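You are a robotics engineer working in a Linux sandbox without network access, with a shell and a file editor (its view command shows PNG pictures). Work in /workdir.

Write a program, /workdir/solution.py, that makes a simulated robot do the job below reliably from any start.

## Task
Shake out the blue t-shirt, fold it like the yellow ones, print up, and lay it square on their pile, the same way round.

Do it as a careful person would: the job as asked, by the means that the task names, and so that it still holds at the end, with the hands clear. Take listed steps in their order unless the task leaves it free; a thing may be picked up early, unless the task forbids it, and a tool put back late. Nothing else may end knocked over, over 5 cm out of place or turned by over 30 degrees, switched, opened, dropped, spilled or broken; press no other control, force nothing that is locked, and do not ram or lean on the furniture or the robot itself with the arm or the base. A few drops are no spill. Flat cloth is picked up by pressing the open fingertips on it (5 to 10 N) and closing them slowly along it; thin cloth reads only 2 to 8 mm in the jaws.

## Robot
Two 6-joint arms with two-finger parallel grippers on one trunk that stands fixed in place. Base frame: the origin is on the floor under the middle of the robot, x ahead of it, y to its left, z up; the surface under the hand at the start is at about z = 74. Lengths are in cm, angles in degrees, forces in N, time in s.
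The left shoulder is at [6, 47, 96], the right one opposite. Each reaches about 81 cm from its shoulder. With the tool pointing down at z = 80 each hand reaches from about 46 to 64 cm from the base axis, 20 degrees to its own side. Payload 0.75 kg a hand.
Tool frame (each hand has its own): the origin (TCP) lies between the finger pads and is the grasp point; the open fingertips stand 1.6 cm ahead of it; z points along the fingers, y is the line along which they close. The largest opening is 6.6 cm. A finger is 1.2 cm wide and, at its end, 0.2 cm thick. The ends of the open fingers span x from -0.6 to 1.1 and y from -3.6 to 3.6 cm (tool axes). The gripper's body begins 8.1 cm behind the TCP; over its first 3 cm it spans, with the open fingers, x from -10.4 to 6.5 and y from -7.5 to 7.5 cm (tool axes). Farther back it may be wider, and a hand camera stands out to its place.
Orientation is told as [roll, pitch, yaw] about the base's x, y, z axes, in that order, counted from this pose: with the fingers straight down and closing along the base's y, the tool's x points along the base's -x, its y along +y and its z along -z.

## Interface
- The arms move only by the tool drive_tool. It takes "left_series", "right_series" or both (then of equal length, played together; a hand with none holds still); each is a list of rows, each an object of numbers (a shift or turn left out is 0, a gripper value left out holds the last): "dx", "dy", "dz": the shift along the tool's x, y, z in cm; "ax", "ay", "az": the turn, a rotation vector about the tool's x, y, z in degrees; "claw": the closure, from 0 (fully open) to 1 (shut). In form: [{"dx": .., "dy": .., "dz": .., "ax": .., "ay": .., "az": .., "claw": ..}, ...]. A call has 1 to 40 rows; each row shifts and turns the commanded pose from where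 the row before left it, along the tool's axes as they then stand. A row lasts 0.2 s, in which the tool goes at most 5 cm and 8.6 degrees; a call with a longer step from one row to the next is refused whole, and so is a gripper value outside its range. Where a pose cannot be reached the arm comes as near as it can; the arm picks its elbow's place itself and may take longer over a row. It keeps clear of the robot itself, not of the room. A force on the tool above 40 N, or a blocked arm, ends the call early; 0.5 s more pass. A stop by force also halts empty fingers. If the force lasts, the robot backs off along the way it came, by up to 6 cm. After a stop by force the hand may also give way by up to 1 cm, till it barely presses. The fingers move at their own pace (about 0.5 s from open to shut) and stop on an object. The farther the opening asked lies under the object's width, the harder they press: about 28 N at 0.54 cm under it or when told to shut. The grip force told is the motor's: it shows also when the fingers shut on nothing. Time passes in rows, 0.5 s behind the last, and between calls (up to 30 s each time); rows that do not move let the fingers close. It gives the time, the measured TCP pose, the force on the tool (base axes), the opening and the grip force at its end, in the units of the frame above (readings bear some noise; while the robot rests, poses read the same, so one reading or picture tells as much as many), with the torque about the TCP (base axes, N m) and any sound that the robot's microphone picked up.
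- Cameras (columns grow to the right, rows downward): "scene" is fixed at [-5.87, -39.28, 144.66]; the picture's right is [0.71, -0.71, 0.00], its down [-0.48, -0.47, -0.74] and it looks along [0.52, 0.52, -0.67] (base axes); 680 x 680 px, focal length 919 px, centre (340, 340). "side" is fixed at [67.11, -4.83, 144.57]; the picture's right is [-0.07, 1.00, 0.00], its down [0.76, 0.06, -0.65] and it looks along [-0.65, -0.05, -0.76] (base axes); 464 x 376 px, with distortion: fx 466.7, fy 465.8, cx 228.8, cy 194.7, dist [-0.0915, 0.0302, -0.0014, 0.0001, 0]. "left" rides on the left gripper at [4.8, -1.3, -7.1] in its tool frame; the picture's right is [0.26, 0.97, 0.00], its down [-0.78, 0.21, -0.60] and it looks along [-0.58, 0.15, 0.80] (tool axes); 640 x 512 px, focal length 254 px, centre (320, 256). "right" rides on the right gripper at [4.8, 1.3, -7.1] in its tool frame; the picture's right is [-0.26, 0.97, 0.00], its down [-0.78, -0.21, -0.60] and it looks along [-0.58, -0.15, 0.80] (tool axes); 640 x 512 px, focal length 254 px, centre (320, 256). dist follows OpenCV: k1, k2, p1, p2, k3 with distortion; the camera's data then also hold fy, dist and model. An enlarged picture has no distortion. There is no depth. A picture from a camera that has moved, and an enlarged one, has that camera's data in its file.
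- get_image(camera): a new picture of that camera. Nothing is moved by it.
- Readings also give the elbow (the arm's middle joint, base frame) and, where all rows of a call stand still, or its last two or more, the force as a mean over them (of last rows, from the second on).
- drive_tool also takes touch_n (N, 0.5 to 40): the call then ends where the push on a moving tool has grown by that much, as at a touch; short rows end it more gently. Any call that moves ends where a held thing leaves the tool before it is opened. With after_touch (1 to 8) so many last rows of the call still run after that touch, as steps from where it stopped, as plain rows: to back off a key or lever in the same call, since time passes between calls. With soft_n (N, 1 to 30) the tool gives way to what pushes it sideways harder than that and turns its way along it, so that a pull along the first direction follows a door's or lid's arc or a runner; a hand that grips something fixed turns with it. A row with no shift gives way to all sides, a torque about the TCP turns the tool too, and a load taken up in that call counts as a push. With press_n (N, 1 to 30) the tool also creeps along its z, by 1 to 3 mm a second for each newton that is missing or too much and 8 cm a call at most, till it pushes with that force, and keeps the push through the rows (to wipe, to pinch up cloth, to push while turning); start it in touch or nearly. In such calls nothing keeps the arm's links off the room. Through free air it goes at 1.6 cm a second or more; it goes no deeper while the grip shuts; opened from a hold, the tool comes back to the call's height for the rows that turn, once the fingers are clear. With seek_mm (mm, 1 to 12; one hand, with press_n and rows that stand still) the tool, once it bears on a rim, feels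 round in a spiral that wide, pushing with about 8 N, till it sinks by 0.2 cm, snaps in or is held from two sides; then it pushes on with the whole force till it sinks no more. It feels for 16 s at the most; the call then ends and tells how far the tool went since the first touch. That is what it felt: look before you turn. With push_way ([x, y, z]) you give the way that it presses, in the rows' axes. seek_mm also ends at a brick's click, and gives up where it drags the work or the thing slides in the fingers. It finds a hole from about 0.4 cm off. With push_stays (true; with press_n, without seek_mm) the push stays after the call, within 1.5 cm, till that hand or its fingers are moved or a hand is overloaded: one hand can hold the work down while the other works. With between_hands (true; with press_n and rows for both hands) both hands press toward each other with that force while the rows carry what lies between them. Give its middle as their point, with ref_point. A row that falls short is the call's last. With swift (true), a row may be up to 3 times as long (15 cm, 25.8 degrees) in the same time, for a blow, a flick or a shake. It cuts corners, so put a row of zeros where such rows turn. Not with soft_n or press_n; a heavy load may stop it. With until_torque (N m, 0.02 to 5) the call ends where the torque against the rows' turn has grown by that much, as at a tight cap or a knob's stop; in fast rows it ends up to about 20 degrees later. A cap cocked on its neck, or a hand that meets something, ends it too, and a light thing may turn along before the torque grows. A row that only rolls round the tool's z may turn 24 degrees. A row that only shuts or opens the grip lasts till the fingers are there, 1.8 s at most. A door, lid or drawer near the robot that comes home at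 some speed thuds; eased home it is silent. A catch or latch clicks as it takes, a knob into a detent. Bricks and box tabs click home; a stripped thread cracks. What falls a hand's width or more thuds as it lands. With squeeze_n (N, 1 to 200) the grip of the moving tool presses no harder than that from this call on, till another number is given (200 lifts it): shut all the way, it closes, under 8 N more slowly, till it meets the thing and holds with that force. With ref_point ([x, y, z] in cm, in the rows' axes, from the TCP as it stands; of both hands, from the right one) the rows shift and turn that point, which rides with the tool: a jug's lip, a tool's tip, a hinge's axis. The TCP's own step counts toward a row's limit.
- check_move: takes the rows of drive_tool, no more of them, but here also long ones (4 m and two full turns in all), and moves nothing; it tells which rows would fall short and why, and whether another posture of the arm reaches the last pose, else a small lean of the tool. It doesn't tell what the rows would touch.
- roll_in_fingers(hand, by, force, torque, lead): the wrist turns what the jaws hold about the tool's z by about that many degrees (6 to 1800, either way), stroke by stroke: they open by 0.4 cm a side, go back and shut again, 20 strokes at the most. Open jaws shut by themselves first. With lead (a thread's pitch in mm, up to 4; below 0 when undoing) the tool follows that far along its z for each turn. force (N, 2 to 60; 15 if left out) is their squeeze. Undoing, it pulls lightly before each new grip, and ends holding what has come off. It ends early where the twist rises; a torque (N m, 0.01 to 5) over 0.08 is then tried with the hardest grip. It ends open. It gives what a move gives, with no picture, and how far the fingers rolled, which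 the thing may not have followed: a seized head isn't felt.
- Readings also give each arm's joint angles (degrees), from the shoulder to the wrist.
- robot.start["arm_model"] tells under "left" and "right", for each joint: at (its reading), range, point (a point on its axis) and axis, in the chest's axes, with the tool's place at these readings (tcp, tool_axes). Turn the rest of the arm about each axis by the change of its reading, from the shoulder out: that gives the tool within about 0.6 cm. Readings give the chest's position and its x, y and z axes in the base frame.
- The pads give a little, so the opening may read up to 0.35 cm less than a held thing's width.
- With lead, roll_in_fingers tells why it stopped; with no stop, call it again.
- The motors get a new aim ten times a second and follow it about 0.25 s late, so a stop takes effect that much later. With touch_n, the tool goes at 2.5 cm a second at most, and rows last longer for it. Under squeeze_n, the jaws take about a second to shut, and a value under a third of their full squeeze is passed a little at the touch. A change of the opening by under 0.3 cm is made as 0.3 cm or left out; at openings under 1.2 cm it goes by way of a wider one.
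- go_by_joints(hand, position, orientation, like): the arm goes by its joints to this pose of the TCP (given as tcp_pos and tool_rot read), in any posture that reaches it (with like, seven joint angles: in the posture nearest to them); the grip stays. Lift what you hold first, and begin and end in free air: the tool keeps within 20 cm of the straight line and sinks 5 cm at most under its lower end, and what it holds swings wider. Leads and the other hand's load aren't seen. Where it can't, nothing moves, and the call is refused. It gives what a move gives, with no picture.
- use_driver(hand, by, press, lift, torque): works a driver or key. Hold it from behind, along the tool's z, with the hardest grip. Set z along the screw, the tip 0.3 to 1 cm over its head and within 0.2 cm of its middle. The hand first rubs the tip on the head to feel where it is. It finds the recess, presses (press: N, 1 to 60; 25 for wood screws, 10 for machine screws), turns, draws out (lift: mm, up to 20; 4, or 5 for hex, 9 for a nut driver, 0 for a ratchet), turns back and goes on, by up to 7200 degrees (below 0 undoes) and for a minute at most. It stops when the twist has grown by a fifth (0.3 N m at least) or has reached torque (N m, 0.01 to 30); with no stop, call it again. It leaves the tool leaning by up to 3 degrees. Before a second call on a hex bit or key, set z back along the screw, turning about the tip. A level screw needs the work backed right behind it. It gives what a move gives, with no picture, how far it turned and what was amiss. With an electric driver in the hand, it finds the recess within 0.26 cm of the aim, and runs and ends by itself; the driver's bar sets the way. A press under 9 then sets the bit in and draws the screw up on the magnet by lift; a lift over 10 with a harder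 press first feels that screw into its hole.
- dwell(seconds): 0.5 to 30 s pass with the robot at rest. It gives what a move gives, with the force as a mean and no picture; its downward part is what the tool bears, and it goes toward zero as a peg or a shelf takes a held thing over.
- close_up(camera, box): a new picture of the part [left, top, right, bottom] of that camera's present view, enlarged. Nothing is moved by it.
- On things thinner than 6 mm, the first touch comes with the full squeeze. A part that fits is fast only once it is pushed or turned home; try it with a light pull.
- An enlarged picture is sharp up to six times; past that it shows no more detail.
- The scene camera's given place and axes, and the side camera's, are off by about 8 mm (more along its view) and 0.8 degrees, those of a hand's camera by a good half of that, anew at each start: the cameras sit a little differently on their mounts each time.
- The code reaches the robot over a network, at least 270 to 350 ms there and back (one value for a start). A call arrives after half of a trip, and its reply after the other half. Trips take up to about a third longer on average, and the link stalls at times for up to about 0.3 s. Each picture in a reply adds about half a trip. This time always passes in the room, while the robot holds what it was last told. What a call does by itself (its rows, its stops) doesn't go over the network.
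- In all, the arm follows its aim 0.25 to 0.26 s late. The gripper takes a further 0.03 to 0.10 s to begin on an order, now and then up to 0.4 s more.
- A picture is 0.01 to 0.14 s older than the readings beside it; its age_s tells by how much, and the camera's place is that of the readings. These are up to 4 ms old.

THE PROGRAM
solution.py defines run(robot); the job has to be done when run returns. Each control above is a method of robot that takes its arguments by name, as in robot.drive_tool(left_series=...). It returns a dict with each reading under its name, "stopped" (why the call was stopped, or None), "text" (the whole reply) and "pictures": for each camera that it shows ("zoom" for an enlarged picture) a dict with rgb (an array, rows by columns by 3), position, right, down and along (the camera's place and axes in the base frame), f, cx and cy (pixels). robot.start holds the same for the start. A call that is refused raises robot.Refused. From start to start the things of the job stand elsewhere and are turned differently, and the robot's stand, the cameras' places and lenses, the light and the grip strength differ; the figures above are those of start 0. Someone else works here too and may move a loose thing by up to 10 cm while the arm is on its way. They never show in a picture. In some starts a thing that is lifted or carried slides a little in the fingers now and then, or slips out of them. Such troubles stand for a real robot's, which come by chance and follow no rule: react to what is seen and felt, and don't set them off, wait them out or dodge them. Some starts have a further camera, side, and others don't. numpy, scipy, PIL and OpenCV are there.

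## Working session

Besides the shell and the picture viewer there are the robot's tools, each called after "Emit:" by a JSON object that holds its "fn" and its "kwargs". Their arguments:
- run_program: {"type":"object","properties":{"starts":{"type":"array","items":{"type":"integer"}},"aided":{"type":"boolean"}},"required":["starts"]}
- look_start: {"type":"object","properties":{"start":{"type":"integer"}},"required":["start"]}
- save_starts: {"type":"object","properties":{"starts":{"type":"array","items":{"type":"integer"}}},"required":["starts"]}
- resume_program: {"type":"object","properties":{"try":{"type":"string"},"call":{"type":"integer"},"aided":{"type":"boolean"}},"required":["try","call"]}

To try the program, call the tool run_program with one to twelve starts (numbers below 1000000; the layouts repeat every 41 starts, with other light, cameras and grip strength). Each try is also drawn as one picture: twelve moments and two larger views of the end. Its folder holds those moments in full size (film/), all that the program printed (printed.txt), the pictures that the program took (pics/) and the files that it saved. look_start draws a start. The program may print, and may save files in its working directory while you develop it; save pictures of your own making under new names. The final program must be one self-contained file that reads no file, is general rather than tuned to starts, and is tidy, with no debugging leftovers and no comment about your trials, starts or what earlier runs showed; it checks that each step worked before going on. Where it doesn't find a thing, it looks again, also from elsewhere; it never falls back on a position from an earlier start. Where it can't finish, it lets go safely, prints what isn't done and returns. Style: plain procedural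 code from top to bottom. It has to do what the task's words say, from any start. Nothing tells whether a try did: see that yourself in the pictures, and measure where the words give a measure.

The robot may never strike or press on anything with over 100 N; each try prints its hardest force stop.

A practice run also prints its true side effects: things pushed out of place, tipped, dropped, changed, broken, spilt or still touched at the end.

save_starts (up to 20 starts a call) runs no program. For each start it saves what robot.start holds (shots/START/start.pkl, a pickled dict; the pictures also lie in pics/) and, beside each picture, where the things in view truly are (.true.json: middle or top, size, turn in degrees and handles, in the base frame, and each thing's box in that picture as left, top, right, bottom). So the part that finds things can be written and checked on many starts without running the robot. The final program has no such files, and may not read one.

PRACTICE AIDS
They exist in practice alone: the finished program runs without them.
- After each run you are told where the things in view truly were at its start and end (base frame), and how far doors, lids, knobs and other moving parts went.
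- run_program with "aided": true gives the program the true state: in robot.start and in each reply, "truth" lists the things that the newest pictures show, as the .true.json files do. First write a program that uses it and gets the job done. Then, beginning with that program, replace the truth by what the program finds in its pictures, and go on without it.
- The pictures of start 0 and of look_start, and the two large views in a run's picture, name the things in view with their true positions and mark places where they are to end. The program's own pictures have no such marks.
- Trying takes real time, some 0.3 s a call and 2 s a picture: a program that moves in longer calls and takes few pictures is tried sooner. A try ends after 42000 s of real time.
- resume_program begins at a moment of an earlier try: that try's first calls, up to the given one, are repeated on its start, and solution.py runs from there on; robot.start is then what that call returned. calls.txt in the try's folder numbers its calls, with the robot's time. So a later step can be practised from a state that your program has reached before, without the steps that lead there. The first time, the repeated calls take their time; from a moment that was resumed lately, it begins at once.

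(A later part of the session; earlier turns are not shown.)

Emit:
{"fn": "run_program", "kwargs": {"starts": [195,197,199,200,201,203,165,167,176,181,188,202]}}

```text
start 195: the program ran to its end; ended at 322 s after 144 calls; force stops 0; side effects: none; picture: runs/027_start195/film.png
truly, at the start (base frame, cm): blue t-shirt middle [39.4, -10.7, 77.2], its own corners (two of the hem, then the upper outer ends) [[32.3, -14.3, 74.1], [38.6, -10.7, 74.1], [47.9, -17.8, 74.1], [31.3, -5.9, 74.1]], the middle of its top edge [48.0, -9.5, 74.5], 21% lying open; folded yellow t-shirt middle [45.7, 30.6, 77.1], turned -75.0 degrees; folded yellow t-shirt middle [47.1, 30.7, 75.0], turned -78.0 degrees; checked napkin middle [40.2, -43.4, 76.5], its own corners [[38.0, -43.2, 75.2], [38.1, -31.9, 74.4], [40.0, -54.7, 77.2], [36.7, -49.5, 74.0]], 19% lying open
truly, at the end (base frame, cm): blue t-shirt middle [45.4, 31.7, 79.6], its own corners (two of the hem, then the upper outer ends) [[49.6, 36.6, 78.7], [54.4, 29.0, 78.9], [52.5, 31.5, 78.7], [49.4, 36.6, 80.2]], the middle of its top edge [57.5, 32.6, 78.3], 30% lying open; folded yellow t-shirt middle [46.3, 32.0, 77.1], turned -79.0 degrees; folded yellow t-shirt middle [46.7, 32.7, 75.0], turned -81.0 degrees; checked napkin middle [40.2, -43.4, 76.5], its own corners [[38.0, -43.2, 75.2], [38.1, -31.9, 74.4], [40.0, -54.7, 77.2], [36.7, -49.5, 74.0]], 19% lying open
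The blue shirt lies folded on the pile.

start 197: the program ran to its end; ended at 313 s after 147 calls; force stops 0; side effects: none; picture: runs/027_start197/film.png
truly, at the start (base frame, cm): blue t-shirt middle [40.3, -8.0, 77.2], its own corners (two of the hem, then the upper outer ends) [[32.4, -7.1, 74.1], [39.7, -7.6, 74.1], [43.3, -18.6, 74.1], [36.2, 0.5, 74.1]], the middle of its top edge [48.1, -11.8, 74.5], 21% lying open; checked napkin middle [40.2, -43.4, 76.5], its own corners [[38.0, -43.2, 75.2], [38.1, -31.9, 74.4], [40.0, -54.7, 77.2], [36.7, -49.5, 74.0]], 19% lying open; folded yellow t-shirt middle [46.6, 35.3, 77.1], turned -116.0 degrees
truly, at the end (base frame, cm): blue t-shirt middle [46.0, 35.7, 79.6], its own corners (two of the hem, then the upper outer ends) [[51.7, 35.5, 78.9], [50.3, 29.7, 79.0], [51.0, 35.1, 79.0], [51.1, 35.7, 79.9]], the middle of its top edge [56.9, 31.7, 78.5], 29% lying open; folded yellow t-shirt middle [47.3, 35.3, 77.1], turned -115.0 degrees; folded yellow t-shirt middle [48.0, 35.1, 75.0], turned -116.0 degrees; checked napkin middle [40.2, -43.4, 76.5], its own corners [[38.0, -43.2, 75.2], [38.1, -31.9, 74.4], [40.0, -54.7, 77.2], [36.7, -49.5, 74.0]], 19% lying open
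The blue shirt lies folded on the pile.

start 199: the program ran to its end; ended at 300 s after 142 calls; force stops 0; side effects: none; picture: runs/027_start199/film.png
truly, at the start (base frame, cm): blue t-shirt middle [35.6, -8.8, 77.2], its own corners (two of the hem, then the upper outer ends) [[28.1, -11.4, 74.1], [34.9, -8.7, 74.1], [43.1, -16.9, 74.1], [28.2, -2.9, 74.1]], the middle of its top edge [44.3, -8.7, 74.5], 20% lying open; checked napkin middle [35.2, -48.4, 76.5], its own corners [[33.0, -48.2, 75.2], [33.1, -36.9, 74.4], [35.0, -59.7, 77.2], [31.7, -54.5, 74.0]], 19% lying open; folded yellow t-shirt middle [40.4, 27.0, 77.1], turned -94.0 degrees; folded yellow t-shirt middle [41.3, 25.7, 75.0], turned -97.0 degrees
truly, at the end (base frame, cm): blue t-shirt middle [39.0, 26.9, 79.7], its own corners (two of the hem, then the upper outer ends) [[45.9, 30.1, 79.1], [44.4, 20.9, 78.9], [45.0, 25.4, 78.8], [43.5, 28.7, 78.7]], the middle of its top edge [50.8, 26.6, 78.3], 29% lying open; checked napkin middle [35.2, -48.4, 76.5], its own corners [[33.0, -48.2, 75.2], [33.1, -36.9, 74.4], [35.0, -59.7, 77.2], [31.7, -54.5, 74.0]], 19% lying open
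The blue shirt lies folded on the pile.

start 200: the program ran to its end; ended at 355 s after 155 calls; force stops 0; side effects: none; picture: runs/027_start200/film.png
truly, at the start (base frame, cm): blue t-shirt middle [37.4, -8.3, 77.2], its own corners (two of the hem, then the upper outer ends) [[29.8, -5.9, 74.1], [36.9, -7.8, 74.1], [38.5, -19.3, 74.1], [35.0, 0.8, 74.1]], the middle of its top edge [44.4, -13.4, 74.5], 20% lying open; folded yellow t-shirt middle [45.8, 24.7, 77.1], turned -55.0 degrees; folded yellow t-shirt middle [46.9, 24.3, 75.0], turned -58.0 degrees; checked napkin middle [40.2, -43.4, 76.5], its own corners [[38.0, -43.2, 75.2], [38.1, -31.9, 74.4], [40.0, -54.7, 77.2], [36.7, -49.5, 74.0]], 19% lying open
truly, at the end (base frame, cm): blue t-shirt middle [45.0, 25.1, 79.6], its own corners (two of the hem, then the upper outer ends) [[46.8, 30.1, 78.8], [52.1, 26.9, 78.9], [51.0, 28.2, 78.9], [47.2, 29.3, 78.6]], the middle of its top edge [55.3, 31.6, 79.2], 29% lying open; folded yellow t-shirt middle [46.1, 25.6, 77.1], turned -51.0 degrees; folded yellow t-shirt middle [46.2, 25.5, 75.0], turned -56.0 degrees; checked napkin middle [40.2, -43.4, 76.5], its own corners [[38.0, -43.2, 75.2], [38.1, -31.9, 74.4], [40.0, -54.7, 77.2], [36.7, -49.5, 74.0]], 19% lying open
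The blue shirt lies folded on the pile.

start 201: the program ran to its end; ended at 289 s after 131 calls; force stops 0; side effects: none; picture: runs/027_start201/film.png
truly, at the start (base frame, cm): blue t-shirt middle [33.5, 0.3, 77.2], its own corners (two of the hem, then the upper outer ends) [[26.0, 3.1, 74.1], [33.0, 0.9, 74.1], [34.0, -10.7, 74.1], [31.6, 9.6, 74.1]], the middle of its top edge [40.2, -5.1, 74.5], 21% lying open; folded yellow t-shirt middle [41.0, 34.1, 77.1], turned -93.0 degrees; folded yellow t-shirt middle [42.0, 33.0, 75.0], turned -96.0 degrees; checked napkin middle [35.2, -43.4, 76.5], its own corners [[33.0, -43.2, 75.2], [33.1, -31.9, 74.4], [35.0, -54.7, 77.2], [31.7, -49.5, 74.0]], 19% lying open
truly, at the end (base frame, cm): blue t-shirt middle [40.4, 34.5, 79.6], its own corners (two of the hem, then the upper outer ends) [[46.9, 37.5, 79.9], [46.9, 30.4, 79.3], [45.3, 34.4, 78.9], [45.4, 38.6, 79.7]], the middle of its top edge [52.1, 34.2, 79.5], 28% lying open; folded yellow t-shirt middle [41.2, 34.1, 77.1], turned -92.0 degrees; folded yellow t-shirt middle [42.6, 34.0, 75.0], turned -92.0 degrees; checked napkin middle [35.2, -43.4, 76.5], its own corners [[33.0, -43.2, 75.2], [33.1, -31.9, 74.4], [35.0, -54.7, 77.2], [31.7, -49.5, 74.0]], 19% lying open
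The blue shirt lies folded on the pile.

start 203: the program ran to its end; ended at 366 s after 164 calls; force stops 0; side effects: none; picture: runs/027_start203/film.png
truly, at the start (base frame, cm): blue t-shirt middle [36.7, -10.2, 77.2], its own corners (two of the hem, then the upper outer ends) [[28.9, -11.8, 74.1], [35.9, -10.0, 74.1], [42.9, -19.3, 74.1], [30.2, -3.4, 74.1]], the middle of its top edge [45.3, -11.3, 74.5], 21% lying open; checked napkin middle [40.2, -53.4, 76.5], its own corners [[38.0, -53.2, 75.2], [38.1, -41.9, 74.4], [40.0, -64.7, 77.2], [36.7, -59.5, 74.0]], 19% lying open; folded yellow t-shirt middle [45.3, 25.7, 77.1], turned -76.0 degrees; folded yellow t-shirt middle [46.7, 25.8, 75.0], turned -79.0 degrees
truly, at the end (base frame, cm): blue t-shirt middle [44.1, 24.5, 79.5], its own corners (two of the hem, then the upper outer ends) [[49.7, 31.0, 78.6], [51.7, 22.7, 78.8], [50.5, 26.0, 78.9], [47.8, 27.3, 78.9]], the middle of its top edge [55.3, 28.2, 78.3], 30% lying open; folded yellow t-shirt middle [45.4, 24.8, 77.1], turned -77.0 degrees; folded yellow t-shirt middle [46.8, 25.8, 75.0], turned -78.0 degrees; checked napkin middle [40.2, -53.4, 76.5], its own corners [[38.0, -53.2, 75.2], [38.1, -41.9, 74.4], [40.0, -64.7, 77.2], [36.7, -59.5, 74.0]], 19% lying open
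The blue shirt lies folded on the pile.

start 165: the program ran to its end; ended at 372 s after 167 calls; force stops 0; side effects: none; picture: runs/027_start165/film.png
truly, at the start (base frame, cm): blue t-shirt middle [41.2, -16.0, 77.2], its own corners (two of the hem, then the upper outer ends) [[33.4, -17.7, 74.1], [40.4, -15.8, 74.1], [47.5, -25.0, 74.1], [34.6, -9.3, 74.1]], the middle of its top edge [49.8, -17.0, 74.5], 20% lying open; folded yellow t-shirt middle [46.2, 25.4, 77.1], turned -99.0 degrees; folded yellow t-shirt middle [47.0, 23.9, 75.0], turned -102.0 degrees; checked napkin middle [40.2, -53.4, 76.5], its own corners [[38.0, -53.2, 75.2], [38.1, -41.9, 74.4], [40.0, -64.7, 77.2], [36.7, -59.5, 74.0]], 19% lying open
truly, at the end (base frame, cm): blue t-shirt middle [43.1, 25.5, 79.7], its own corners (two of the hem, then the upper outer ends) [[51.0, 28.6, 78.8], [49.4, 19.4, 78.9], [47.6, 23.2, 78.7], [48.0, 26.0, 78.7]], the middle of its top edge [54.2, 23.0, 78.9], 28% lying open; folded yellow t-shirt middle [44.5, 25.1, 77.1], turned -102.0 degrees; folded yellow t-shirt middle [45.3, 24.4, 75.0], turned -102.0 degrees; checked napkin middle [40.2, -53.4, 76.5], its own corners [[38.0, -53.2, 75.2], [38.1, -41.9, 74.4], [40.0, -64.7, 77.2], [36.7, -59.5, 74.0]], 19% lying open
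The blue shirt lies folded on the pile.

start 167: the program ran to its end; ended at 347 s after 149 calls; force stops 0; side effects: none; picture: runs/027_start167/film.png
truly, at the start (base frame, cm): blue t-shirt middle [38.5, -18.1, 77.2], its own corners (two of the hem, then the upper outer ends) [[30.7, -19.5, 74.1], [37.8, -17.9, 74.1], [44.6, -27.3, 74.1], [32.1, -11.2, 74.1]], the middle of its top edge [47.1, -19.4, 74.5], 20% lying open; checked napkin middle [40.2, -53.4, 76.5], its own corners [[38.0, -53.2, 75.2], [38.1, -41.9, 74.4], [40.0, -64.7, 77.2], [36.7, -59.5, 74.0]], 19% lying open; folded yellow t-shirt middle [45.2, 22.2, 77.1], turned -69.0 degrees; folded yellow t-shirt middle [46.5, 22.0, 75.0], turned -72.0 degrees
truly, at the end (base frame, cm): blue t-shirt middle [43.8, 21.7, 79.5], its own corners (two of the hem, then the upper outer ends) [[48.2, 27.9, 78.7], [49.5, 18.2, 79.4], [50.3, 23.3, 78.3], [48.6, 27.2, 79.1]], the middle of its top edge [55.1, 25.9, 77.8], 30% lying open; folded yellow t-shirt middle [43.9, 21.8, 77.1], turned -69.0 degrees; folded yellow t-shirt middle [45.1, 22.1, 75.0], turned -70.0 degrees; checked napkin middle [40.2, -53.4, 76.5], its own corners [[38.0, -53.2, 75.2], [38.1, -41.9, 74.4], [40.0, -64.7, 77.2], [36.7, -59.5, 74.0]], 19% lying open
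The blue shirt lies folded on the pile.

start 176: the program ran to its end; ended at 347 s after 154 calls; force stops 0; side effects: none; picture: runs/027_start176/film.png
truly, at the start (base frame, cm): blue t-shirt middle [36.9, -14.1, 77.2], its own corners (two of the hem, then the upper outer ends) [[29.8, -17.7, 74.1], [36.1, -14.1, 74.1], [45.3, -21.2, 74.1], [28.8, -9.2, 74.1]], the middle of its top edge [45.5, -12.9, 74.5], 20% lying open; folded yellow t-shirt middle [46.0, 22.5, 77.1], turned -100.0 degrees; folded yellow t-shirt middle [46.8, 21.1, 75.0], turned -102.0 degrees; checked napkin middle [40.2, -48.4, 76.5], its own corners [[38.0, -48.2, 75.2], [38.1, -36.9, 74.4], [40.0, -59.7, 77.2], [36.7, -54.5, 74.0]], 19% lying open
truly, at the end (base frame, cm): blue t-shirt middle [45.2, 22.3, 79.6], its own corners (two of the hem, then the upper outer ends) [[51.6, 23.9, 79.2], [50.4, 16.6, 79.0], [52.0, 19.2, 78.5], [51.7, 22.0, 78.7]], the middle of its top edge [56.9, 19.8, 78.3], 29% lying open; folded yellow t-shirt middle [46.0, 22.2, 77.1], turned -100.0 degrees; folded yellow t-shirt middle [46.5, 21.7, 75.0], turned -101.0 degrees; checked napkin middle [40.2, -48.4, 76.5], its own corners [[38.0, -48.2, 75.2], [38.1, -36.9, 74.4], [40.0, -59.7, 77.2], [36.7, -54.5, 74.0]], 19% lying open
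The blue shirt lies folded on the pile.

start 181: the program ran to its end; ended at 328 s after 151 calls; force stops 0; side effects: none; picture: runs/027_start181/film.png
truly, at the start (base frame, cm): blue t-shirt middle [37.8, -1.2, 77.2], its own corners (two of the hem, then the upper outer ends) [[30.2, -3.5, 74.1], [37.0, -1.0, 74.1], [44.9, -9.6, 74.1], [30.6, 4.9, 74.1]], the middle of its top edge [46.4, -1.4, 74.5], 21% lying open; checked napkin middle [40.2, -43.4, 76.5], its own corners [[38.0, -43.2, 75.2], [38.1, -31.9, 74.4], [40.0, -54.7, 77.2], [36.7, -49.5, 74.0]], 19% lying open; folded yellow t-shirt middle [45.7, 29.7, 77.1], turned -75.0 degrees; folded yellow t-shirt middle [47.0, 29.9, 75.0], turned -78.0 degrees
truly, at the end (base frame, cm): blue t-shirt middle [45.0, 30.8, 79.6], its own corners (two of the hem, then the upper outer ends) [[51.2, 37.0, 78.8], [51.4, 28.0, 79.6], [50.7, 33.6, 78.5], [49.7, 35.7, 79.4]], the middle of its top edge [56.6, 32.0, 79.2], 30% lying open; folded yellow t-shirt middle [46.0, 30.9, 77.1], turned -79.0 degrees; folded yellow t-shirt middle [46.4, 31.6, 75.0], turned -82.0 degrees; checked napkin middle [40.2, -43.4, 76.5], its own corners [[38.0, -43.2, 75.2], [38.1, -31.9, 74.4], [40.0, -54.7, 77.2], [36.7, -49.5, 74.0]], 19% lying open
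The blue shirt lies folded on the pile.

start 188: the program ran to its end; ended at 268 s after 129 calls; force stops 0; side effects: none; picture: runs/027_start188/film.png
truly, at the start (base frame, cm): blue t-shirt middle [31.4, -12.4, 77.2], its own corners (two of the hem, then the upper outer ends) [[23.5, -11.6, 74.1], [30.8, -12.0, 74.1], [34.8, -22.9, 74.1], [27.2, -4.0, 74.1]], the middle of its top edge [39.4, -16.0, 74.5], 20% lying open; checked napkin middle [35.2, -48.4, 76.5], its own corners [[33.0, -48.2, 75.2], [33.1, -36.9, 74.4], [35.0, -59.7, 77.2], [31.7, -54.5, 74.0]], 19% lying open; folded yellow t-shirt middle [41.1, 32.7, 77.1], turned -93.0 degrees; folded yellow t-shirt middle [42.1, 31.6, 75.0], turned -95.0 degrees
truly, at the end (base frame, cm): blue t-shirt middle [40.0, 33.3, 79.5], its own corners (two of the hem, then the upper outer ends) [[46.9, 38.5, 78.8], [46.9, 28.7, 78.8], [45.0, 33.9, 78.8], [46.5, 37.2, 79.2]], the middle of its top edge [52.4, 31.5, 78.2], 30% lying open; checked napkin middle [35.2, -48.4, 76.5], its own corners [[33.0, -48.2, 75.2], [33.1, -36.9, 74.4], [35.0, -59.7, 77.2], [31.7, -54.5, 74.0]], 19% lying open
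The blue shirt lies folded on the pile.

start 202: the program ran to its end; ended at 309 s after 147 calls; force stops 0; side effects: none; picture: runs/027_start202/film.png
truly, at the start (base frame, cm): blue t-shirt middle [38.4, -1.1, 77.2], its own corners (two of the hem, then the upper outer ends) [[30.5, -0.6, 74.1], [37.8, -0.7, 74.1], [42.1, -11.5, 74.1], [33.9, 7.2, 74.1]], the middle of its top edge [46.4, -4.4, 74.5], 21% lying open; folded yellow t-shirt middle [45.4, 28.5, 77.1], turned -87.0 degrees; folded yellow t-shirt middle [46.5, 27.9, 75.0], turned -90.0 degrees; checked napkin middle [40.2, -43.4, 76.5], its own corners [[38.0, -43.2, 75.2], [38.1, -31.9, 74.4], [40.0, -54.7, 77.2], [36.7, -49.5, 74.0]], 19% lying open
truly, at the end (base frame, cm): blue t-shirt middle [45.4, 29.5, 79.5], its own corners (two of the hem, then the upper outer ends) [[54.9, 39.5, 78.0], [52.0, 23.1, 80.1], [51.4, 28.9, 79.0], [49.8, 33.7, 79.2]], the middle of its top edge [56.6, 28.0, 78.3], 31% lying open; folded yellow t-shirt middle [46.3, 29.1, 77.1], turned -93.0 degrees; folded yellow t-shirt middle [46.5, 28.6, 75.0], turned -96.0 degrees; checked napkin middle [40.2, -43.4, 76.5], its own corners [[38.0, -43.2, 75.2], [38.1, -31.9, 74.4], [40.0, -54.7, 77.2], [36.7, -49.5, 74.0]], 19% lying open
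The blue shirt lies folded on the pile.
```

```bash
cd /workdir; ls; ls tries 2>/dev/null | tail -20; cmp solution.py old/solution_027.py && echo same; cat dev/judge.py
```

```text
__pycache__
dev
old
pics
runs
shots
solution.py
src
start0
v
same
# offline: rebuild the views of an untraced run, calibrate, measure the package against the pile
from lib import *
import big
def trace(*a,**k): pass
import lib; lib.trace=trace
def views_of(run,s):
    st=pickle.load(open(f'/workdir/shots/{s}/start.pkl','rb')); read_arms(st); S.offset={h:np.zeros(12) for h in HANDS}
    v0={h:as_view(h,st['pictures'][h],st) for h in HANDS}; out={}
    for f in sorted(glob.glob(f'/workdir/runs/{run}/pics/*.json')):
        n,h=os.path.basename(f)[:-5].split('_')[:2]
        if int(n)==0 or h not in HANDS: continue
        p=json.load(open(f)); u,_,w=np.linalg.svd(np.array([p['right'],p['down'],p['along']]).T); frame=u@w@v0[h].mount_axes.T
        v=copy(v0[h]); v.q=inverse(h,np.array(p['position'])-frame@v.mount,frame); v.rgb=cv2.imread(f[:-5]+'.png')[...,::-1].copy(); out[int(n)]=v
    return out
if __name__=='__main__':
    ims=[];lab=[]
    for a in sys.argv[1:]:
        r,s=a.split('_'); run=f'{r}_start{s}'; V=views_of(run,s); ks=sorted(V); L=[V[k] for k in ks]
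        calibrate(L[:16]); S.pile=None; h=pile_height(L[:16]); S.pile=find_pile(L[:16],h); home=copy(S.pile)
        pairs=[(i,i+1) for i in range(len(L)-1) if L[i].hand==L[i+1].hand=='left' and (i+2==len(L) or L[i+2].hand=='left') and camera_pose(L[i])[0][2]>110]
        pairs=[p for k,p in enumerate(pairs) if k==0 or p[0]>pairs[k-1][0]+1 or (k>1 and pairs[k-2][0]==p[0]-2 and (p[0]-next(q[0] for q in pairs if all(x in [y[0] for y in pairs] for x in range(q[0],p[0]))))%2==0)]
        first=None; res=[]
        for i,j in pairs:
            vs=L[i:j+1]; c=camera_pose(vs[0])[0][:2]; sh=find_shirt(vs,h+1.0)
            if sh is not None and norm(sh.middle-c)<9 and area(sh.mask)<700: res.append((vs,sh,copy(S.pile)))
            else:
                p=find_pile(vs,h)
                if p: S.pile=p; res=[]
        vs,sh,pile=res[0]; axes=np.array([pile.up,left_of(pile.up)]).T; rim=(sh.points-pile.middle)@axes; top=box_of(sh.mask,pile.up)
        e=np.abs([rim.min(0),rim.max(0)])-[pile.length/2,pile.width/2]; vs2,sh2,_=res[-1]; top2=box_of(sh2.mask,top.up)
        print(s,'pile %.1fx%.1f'%(pile.length,pile.width),'laid %.1fx%.1f'%(top.length,top.width),'askew %.1f'%wrap(bearing(top.up)-bearing(pile.up)),'beyond fold,collar,right,left',e.T.ravel().round(1),'end %.1fx%.1f'%(top2.length,top2.width),'looks',len(res))
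        for w,m,pl in((vs,sh.middle,pile),(vs2,sh2.middle,None)):
            box=(m[0]-15,m[0]+15,m[1]-15,m[1]+15); im=big.hi(w[:1],box,11,z=79.0,ticks=False)
            if pl: cv2.polylines(im,[((np.array([box[3],box[1]])-corners_of(pl)[[0,1,3,2]][:,::-1])*11).round().astype(np.int32)],True,(255,255,255),1)
            ims.append(im); lab.append(s+(' laid' if pl else ' end'))
    grid(ims,6,'/workdir/v/a.jpg',labels=lab)
```

Emit:
{"fn": "save_starts", "kwargs": {"starts": [195,197,199,200,201,203,165,167,176,181,188,202]}}

```text
shots/195: start.pkl, pics/000_scene.true.json, pics/000_right.true.json, pics/000_left.true.json, pics/000_side.true.json
shots/197: start.pkl, pics/000_scene.true.json, pics/000_right.true.json, pics/000_left.true.json, pics/000_side.true.json
shots/199: start.pkl, pics/000_scene.true.json, pics/000_right.true.json, pics/000_left.true.json, pics/000_side.true.json
shots/200: start.pkl, pics/000_scene.true.json, pics/000_right.true.json, pics/000_left.true.json, pics/000_side.true.json
shots/201: start.pkl, pics/000_scene.true.json, pics/000_right.true.json, pics/000_left.true.json, pics/000_side.true.json
shots/203: start.pkl, pics/000_scene.true.json, pics/000_right.true.json, pics/000_left.true.json, pics/000_side.true.json
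shots/165: start.pkl, pics/000_scene.true.json, pics/000_right.true.json, pics/000_left.true.json, pics/000_side.true.json
shots/167: start.pkl, pics/000_scene.true.json, pics/000_right.true.json, pics/000_left.true.json, pics/000_side.true.json
shots/176: start.pkl, pics/000_scene.true.json, pics/000_right.true.json, pics/000_left.true.json, pics/000_side.true.json
shots/181: start.pkl, pics/000_scene.true.json, pics/000_right.true.json, pics/000_left.true.json, pics/000_side.true.json
shots/188: start.pkl, pics/000_scene.true.json, pics/000_right.true.json, pics/000_left.true.json, pics/000_side.true.json
shots/202: start.pkl, pics/000_scene.true.json, pics/000_right.true.json, pics/000_left.true.json, pics/000_side.true.json
```

```bash
cd /workdir/dev; time python3 judge.py 027_{195,197,199,200,201,203,165,167,176,181,188,202}; ls /workdir/runs/027_start202 /workdir/runs/027_start202/film
```

```text
195 pile 22.5x18.5 laid 23.2x19.7 askew -0.5 beyond fold,collar,right,left [0.9 0.2 0.9 0.5] end 23.0x19.7 looks 3
197 pile 22.3x18.6 laid 23.0x19.1 askew -3.5 beyond fold,collar,right,left [ 1.5 -0.   1.3 -0.3] end 23.3x20.2 looks 3
199 pile 22.3x18.5 laid 23.1x19.3 askew -0.5 beyond fold,collar,right,left [0.8 0.5 0.6 0.2] end 23.1x19.3 looks 2
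200 pile 22.3x18.5 laid 23.2x19.1 askew -1.5 beyond fold,collar,right,left [1.1 0.4 0.4 0.7] end 18.8x23.2 looks 4
201 pile 22.6x18.7 laid 23.0x19.9 askew 0.5 beyond fold,collar,right,left [0.6 0.4 0.6 1. ] end 23.0x19.9 looks 2
203 pile 22.3x18.6 laid 23.4x19.1 askew -1.0 beyond fold,collar,right,left [ 1.4  0.3  1.1 -0.5] end 23.5x20.1 looks 5
165 pile 22.2x18.5 laid 23.0x19.4 askew -1.0 beyond fold,collar,right,left [1.1 0.1 0.7 0.5] end 23.1x19.3 looks 5
167 pile 22.3x18.6 laid 24.0x20.4 askew -4.5 beyond fold,collar,right,left [0.7 1.3 1.8 0.8] end 24.0x20.3 looks 3
176 pile 22.4x18.6 laid 23.4x20.6 askew -1.0 beyond fold,collar,right,left [1.2 0.6 1.2 1.1] end 23.4x20.4 looks 4
181 pile 22.4x18.6 laid 23.0x20.3 askew -2.5 beyond fold,collar,right,left [0.9 0.3 1.4 0.7] end 23.0x20.2 looks 3
188 pile 22.5x18.7 laid 24.1x20.4 askew -3.0 beyond fold,collar,right,left [1.2 1.3 1.3 0.8] end 24.1x20.4 looks 2
202 pile 22.3x18.5 laid 22.9x20.8 askew -0.5 beyond fold,collar,right,left [0.8 0.3 0.9 1.5] end 22.7x20.7 looks 3
/workdir/runs/027_start202:
calls.txt
film
film.png
pics
printed.txt
solution.py

/workdir/runs/027_start202/film:
00_0s.png
01_20s.png
02_50s.png
03_61s.png
04_81s.png
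05_107s.png
06_135s.png
07_161s.png
08_199s.png
09_223s.png
10_269s.png
11_309s.png
real	3m7.614s
user	4m20.522s
sys	0m3.081s
```

View /workdir/v/a.jpg

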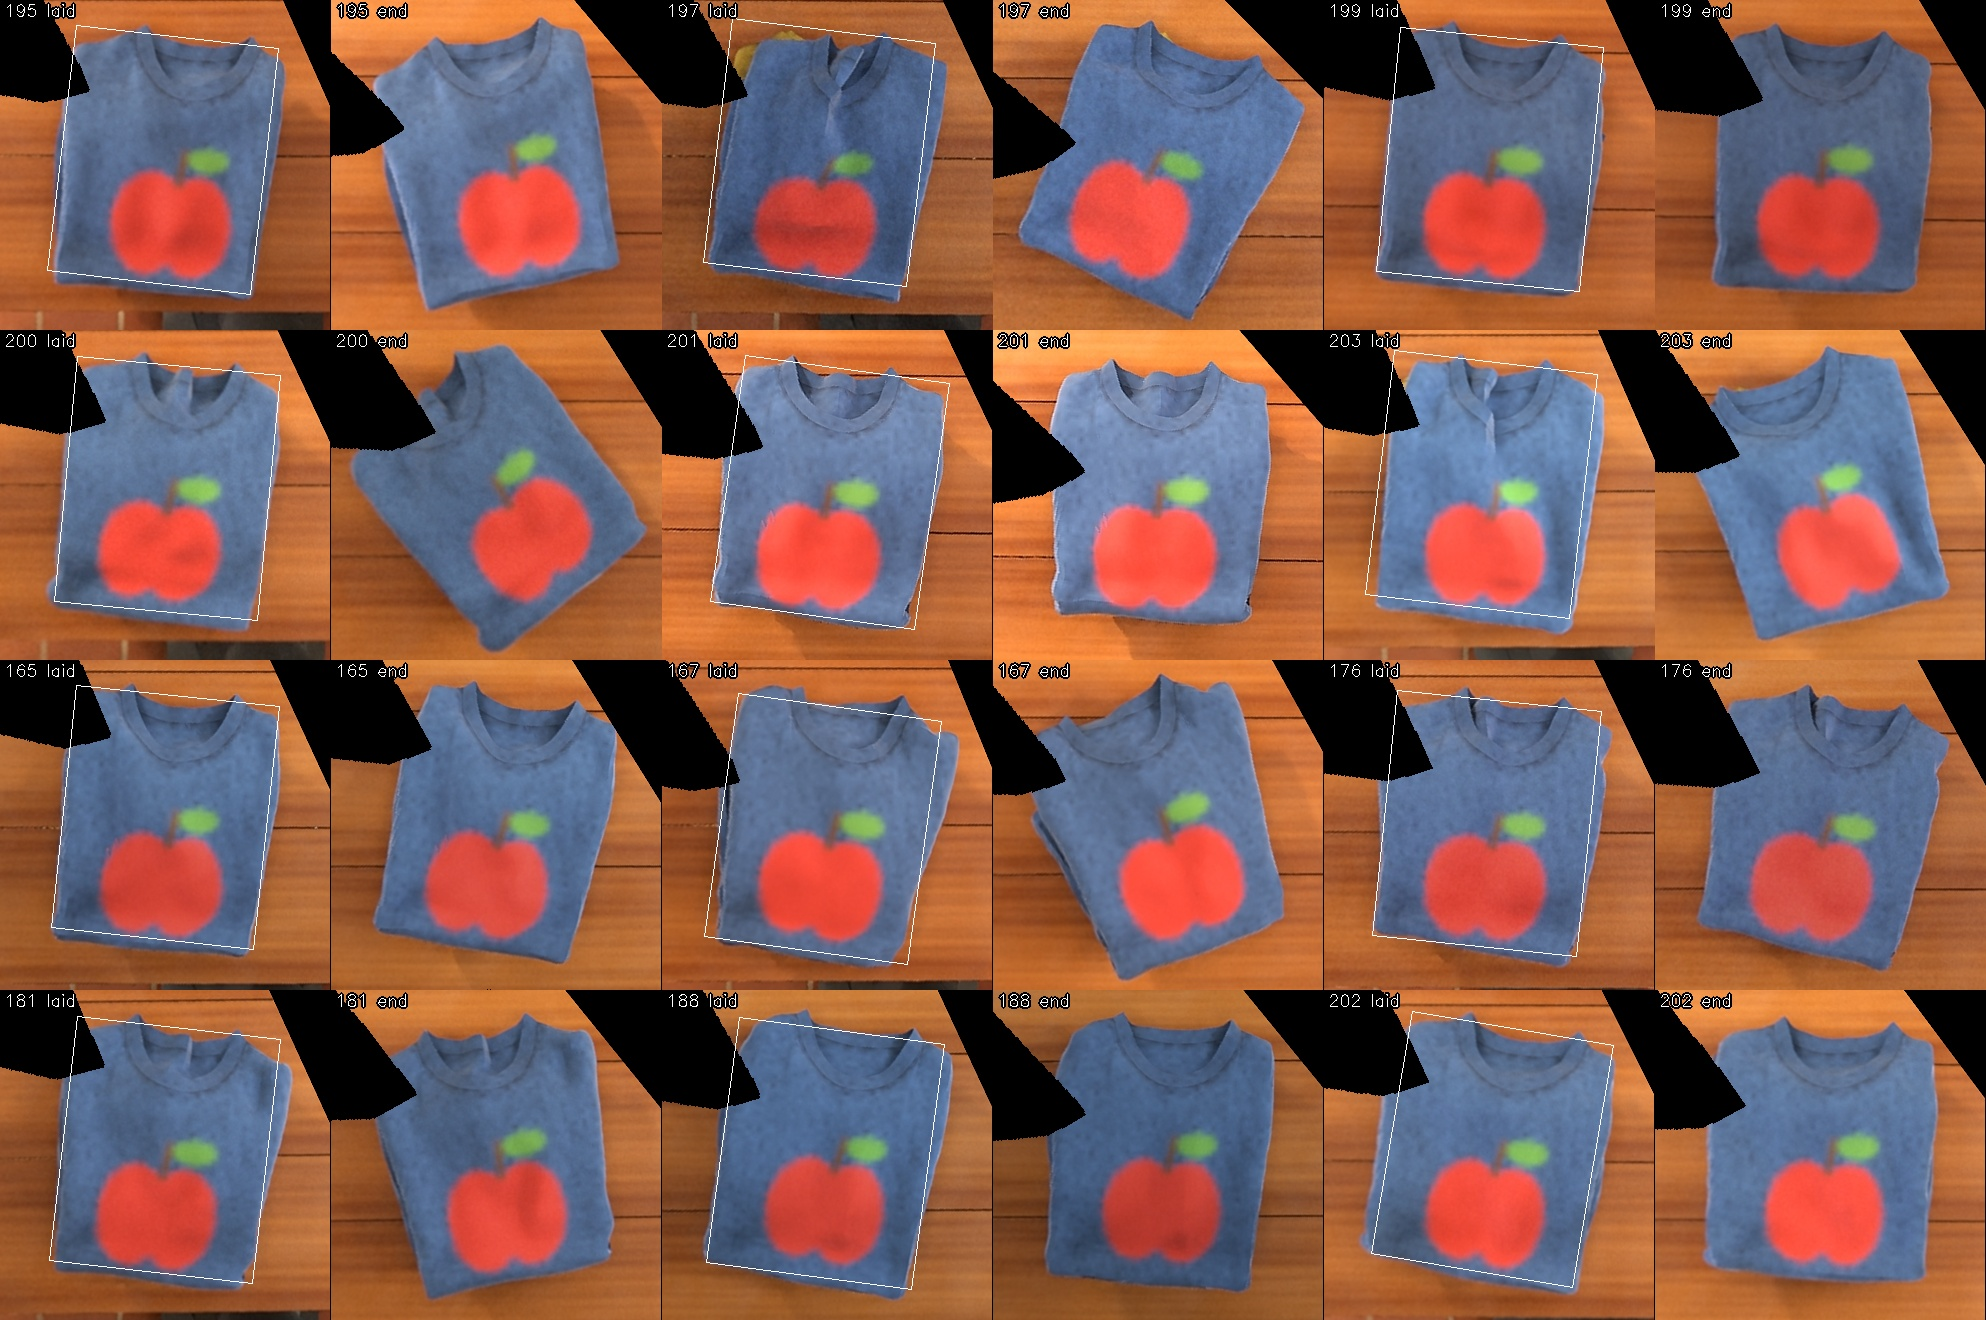

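View /workdir/runs/027_start202/film.png

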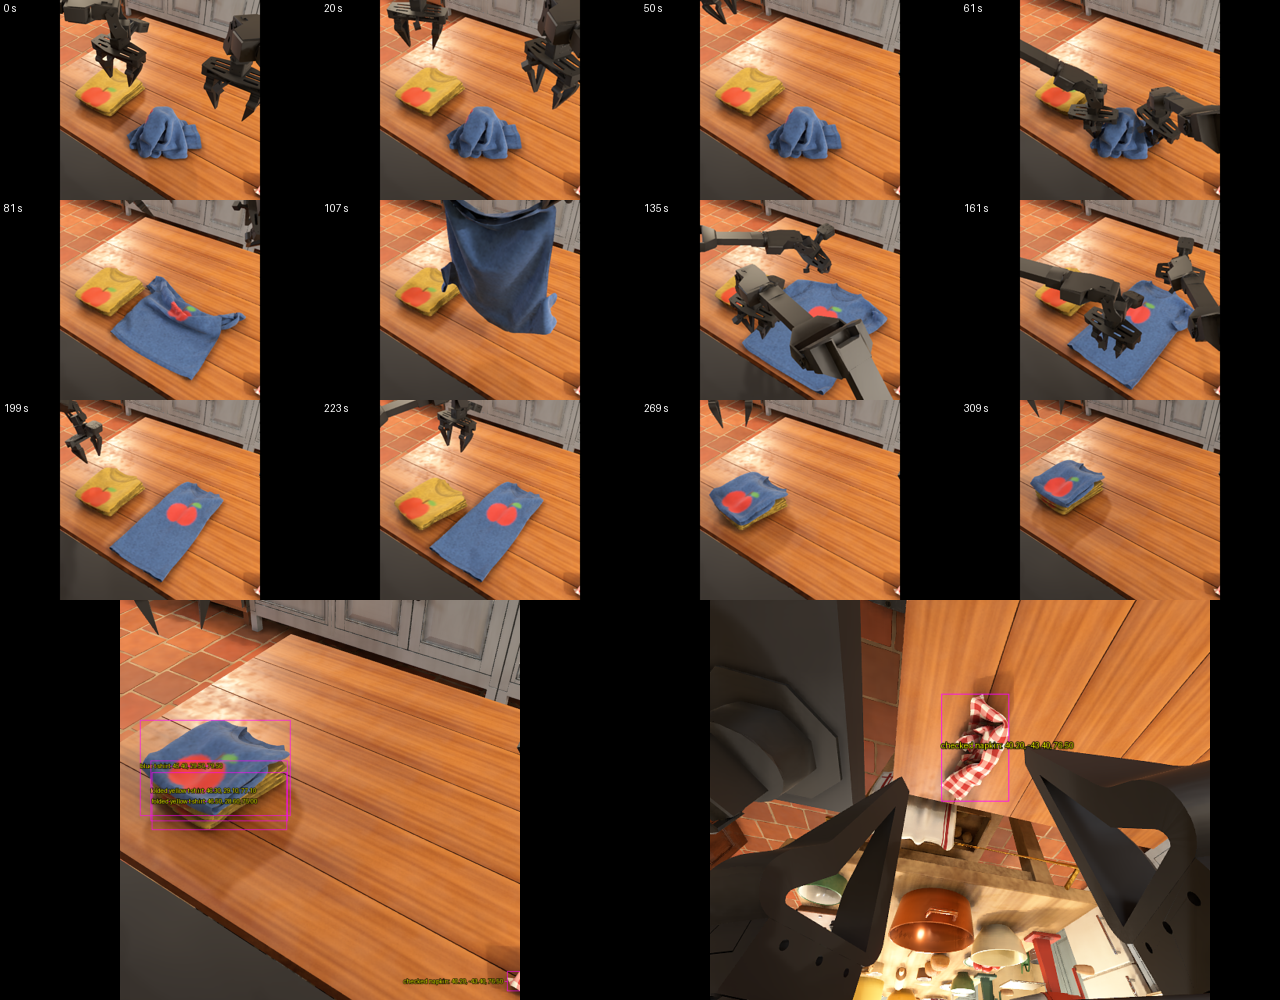

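```bash
cd /workdir; cmp solution.py old/solution_027.py && echo same; for s in 195 197 199 200 201 203 165 167 176 181 188 202; do echo -n "$s: "; cat runs/027_start$s/printed.txt | tr '\n' '|'; echo; done
```

```text
same
195: The blue shirt lies folded on the pile.|
197: The blue shirt lies folded on the pile.|
199: The blue shirt lies folded on the pile.|
200: The blue shirt lies folded on the pile.|
201: The blue shirt lies folded on the pile.|
203: The blue shirt lies folded on the pile.|
165: The blue shirt lies folded on the pile.|
167: The blue shirt lies folded on the pile.|
176: The blue shirt lies folded on the pile.|
181: The blue shirt lies folded on the pile.|
188: The blue shirt lies folded on the pile.|
202: The blue shirt lies folded on the pile.|
```

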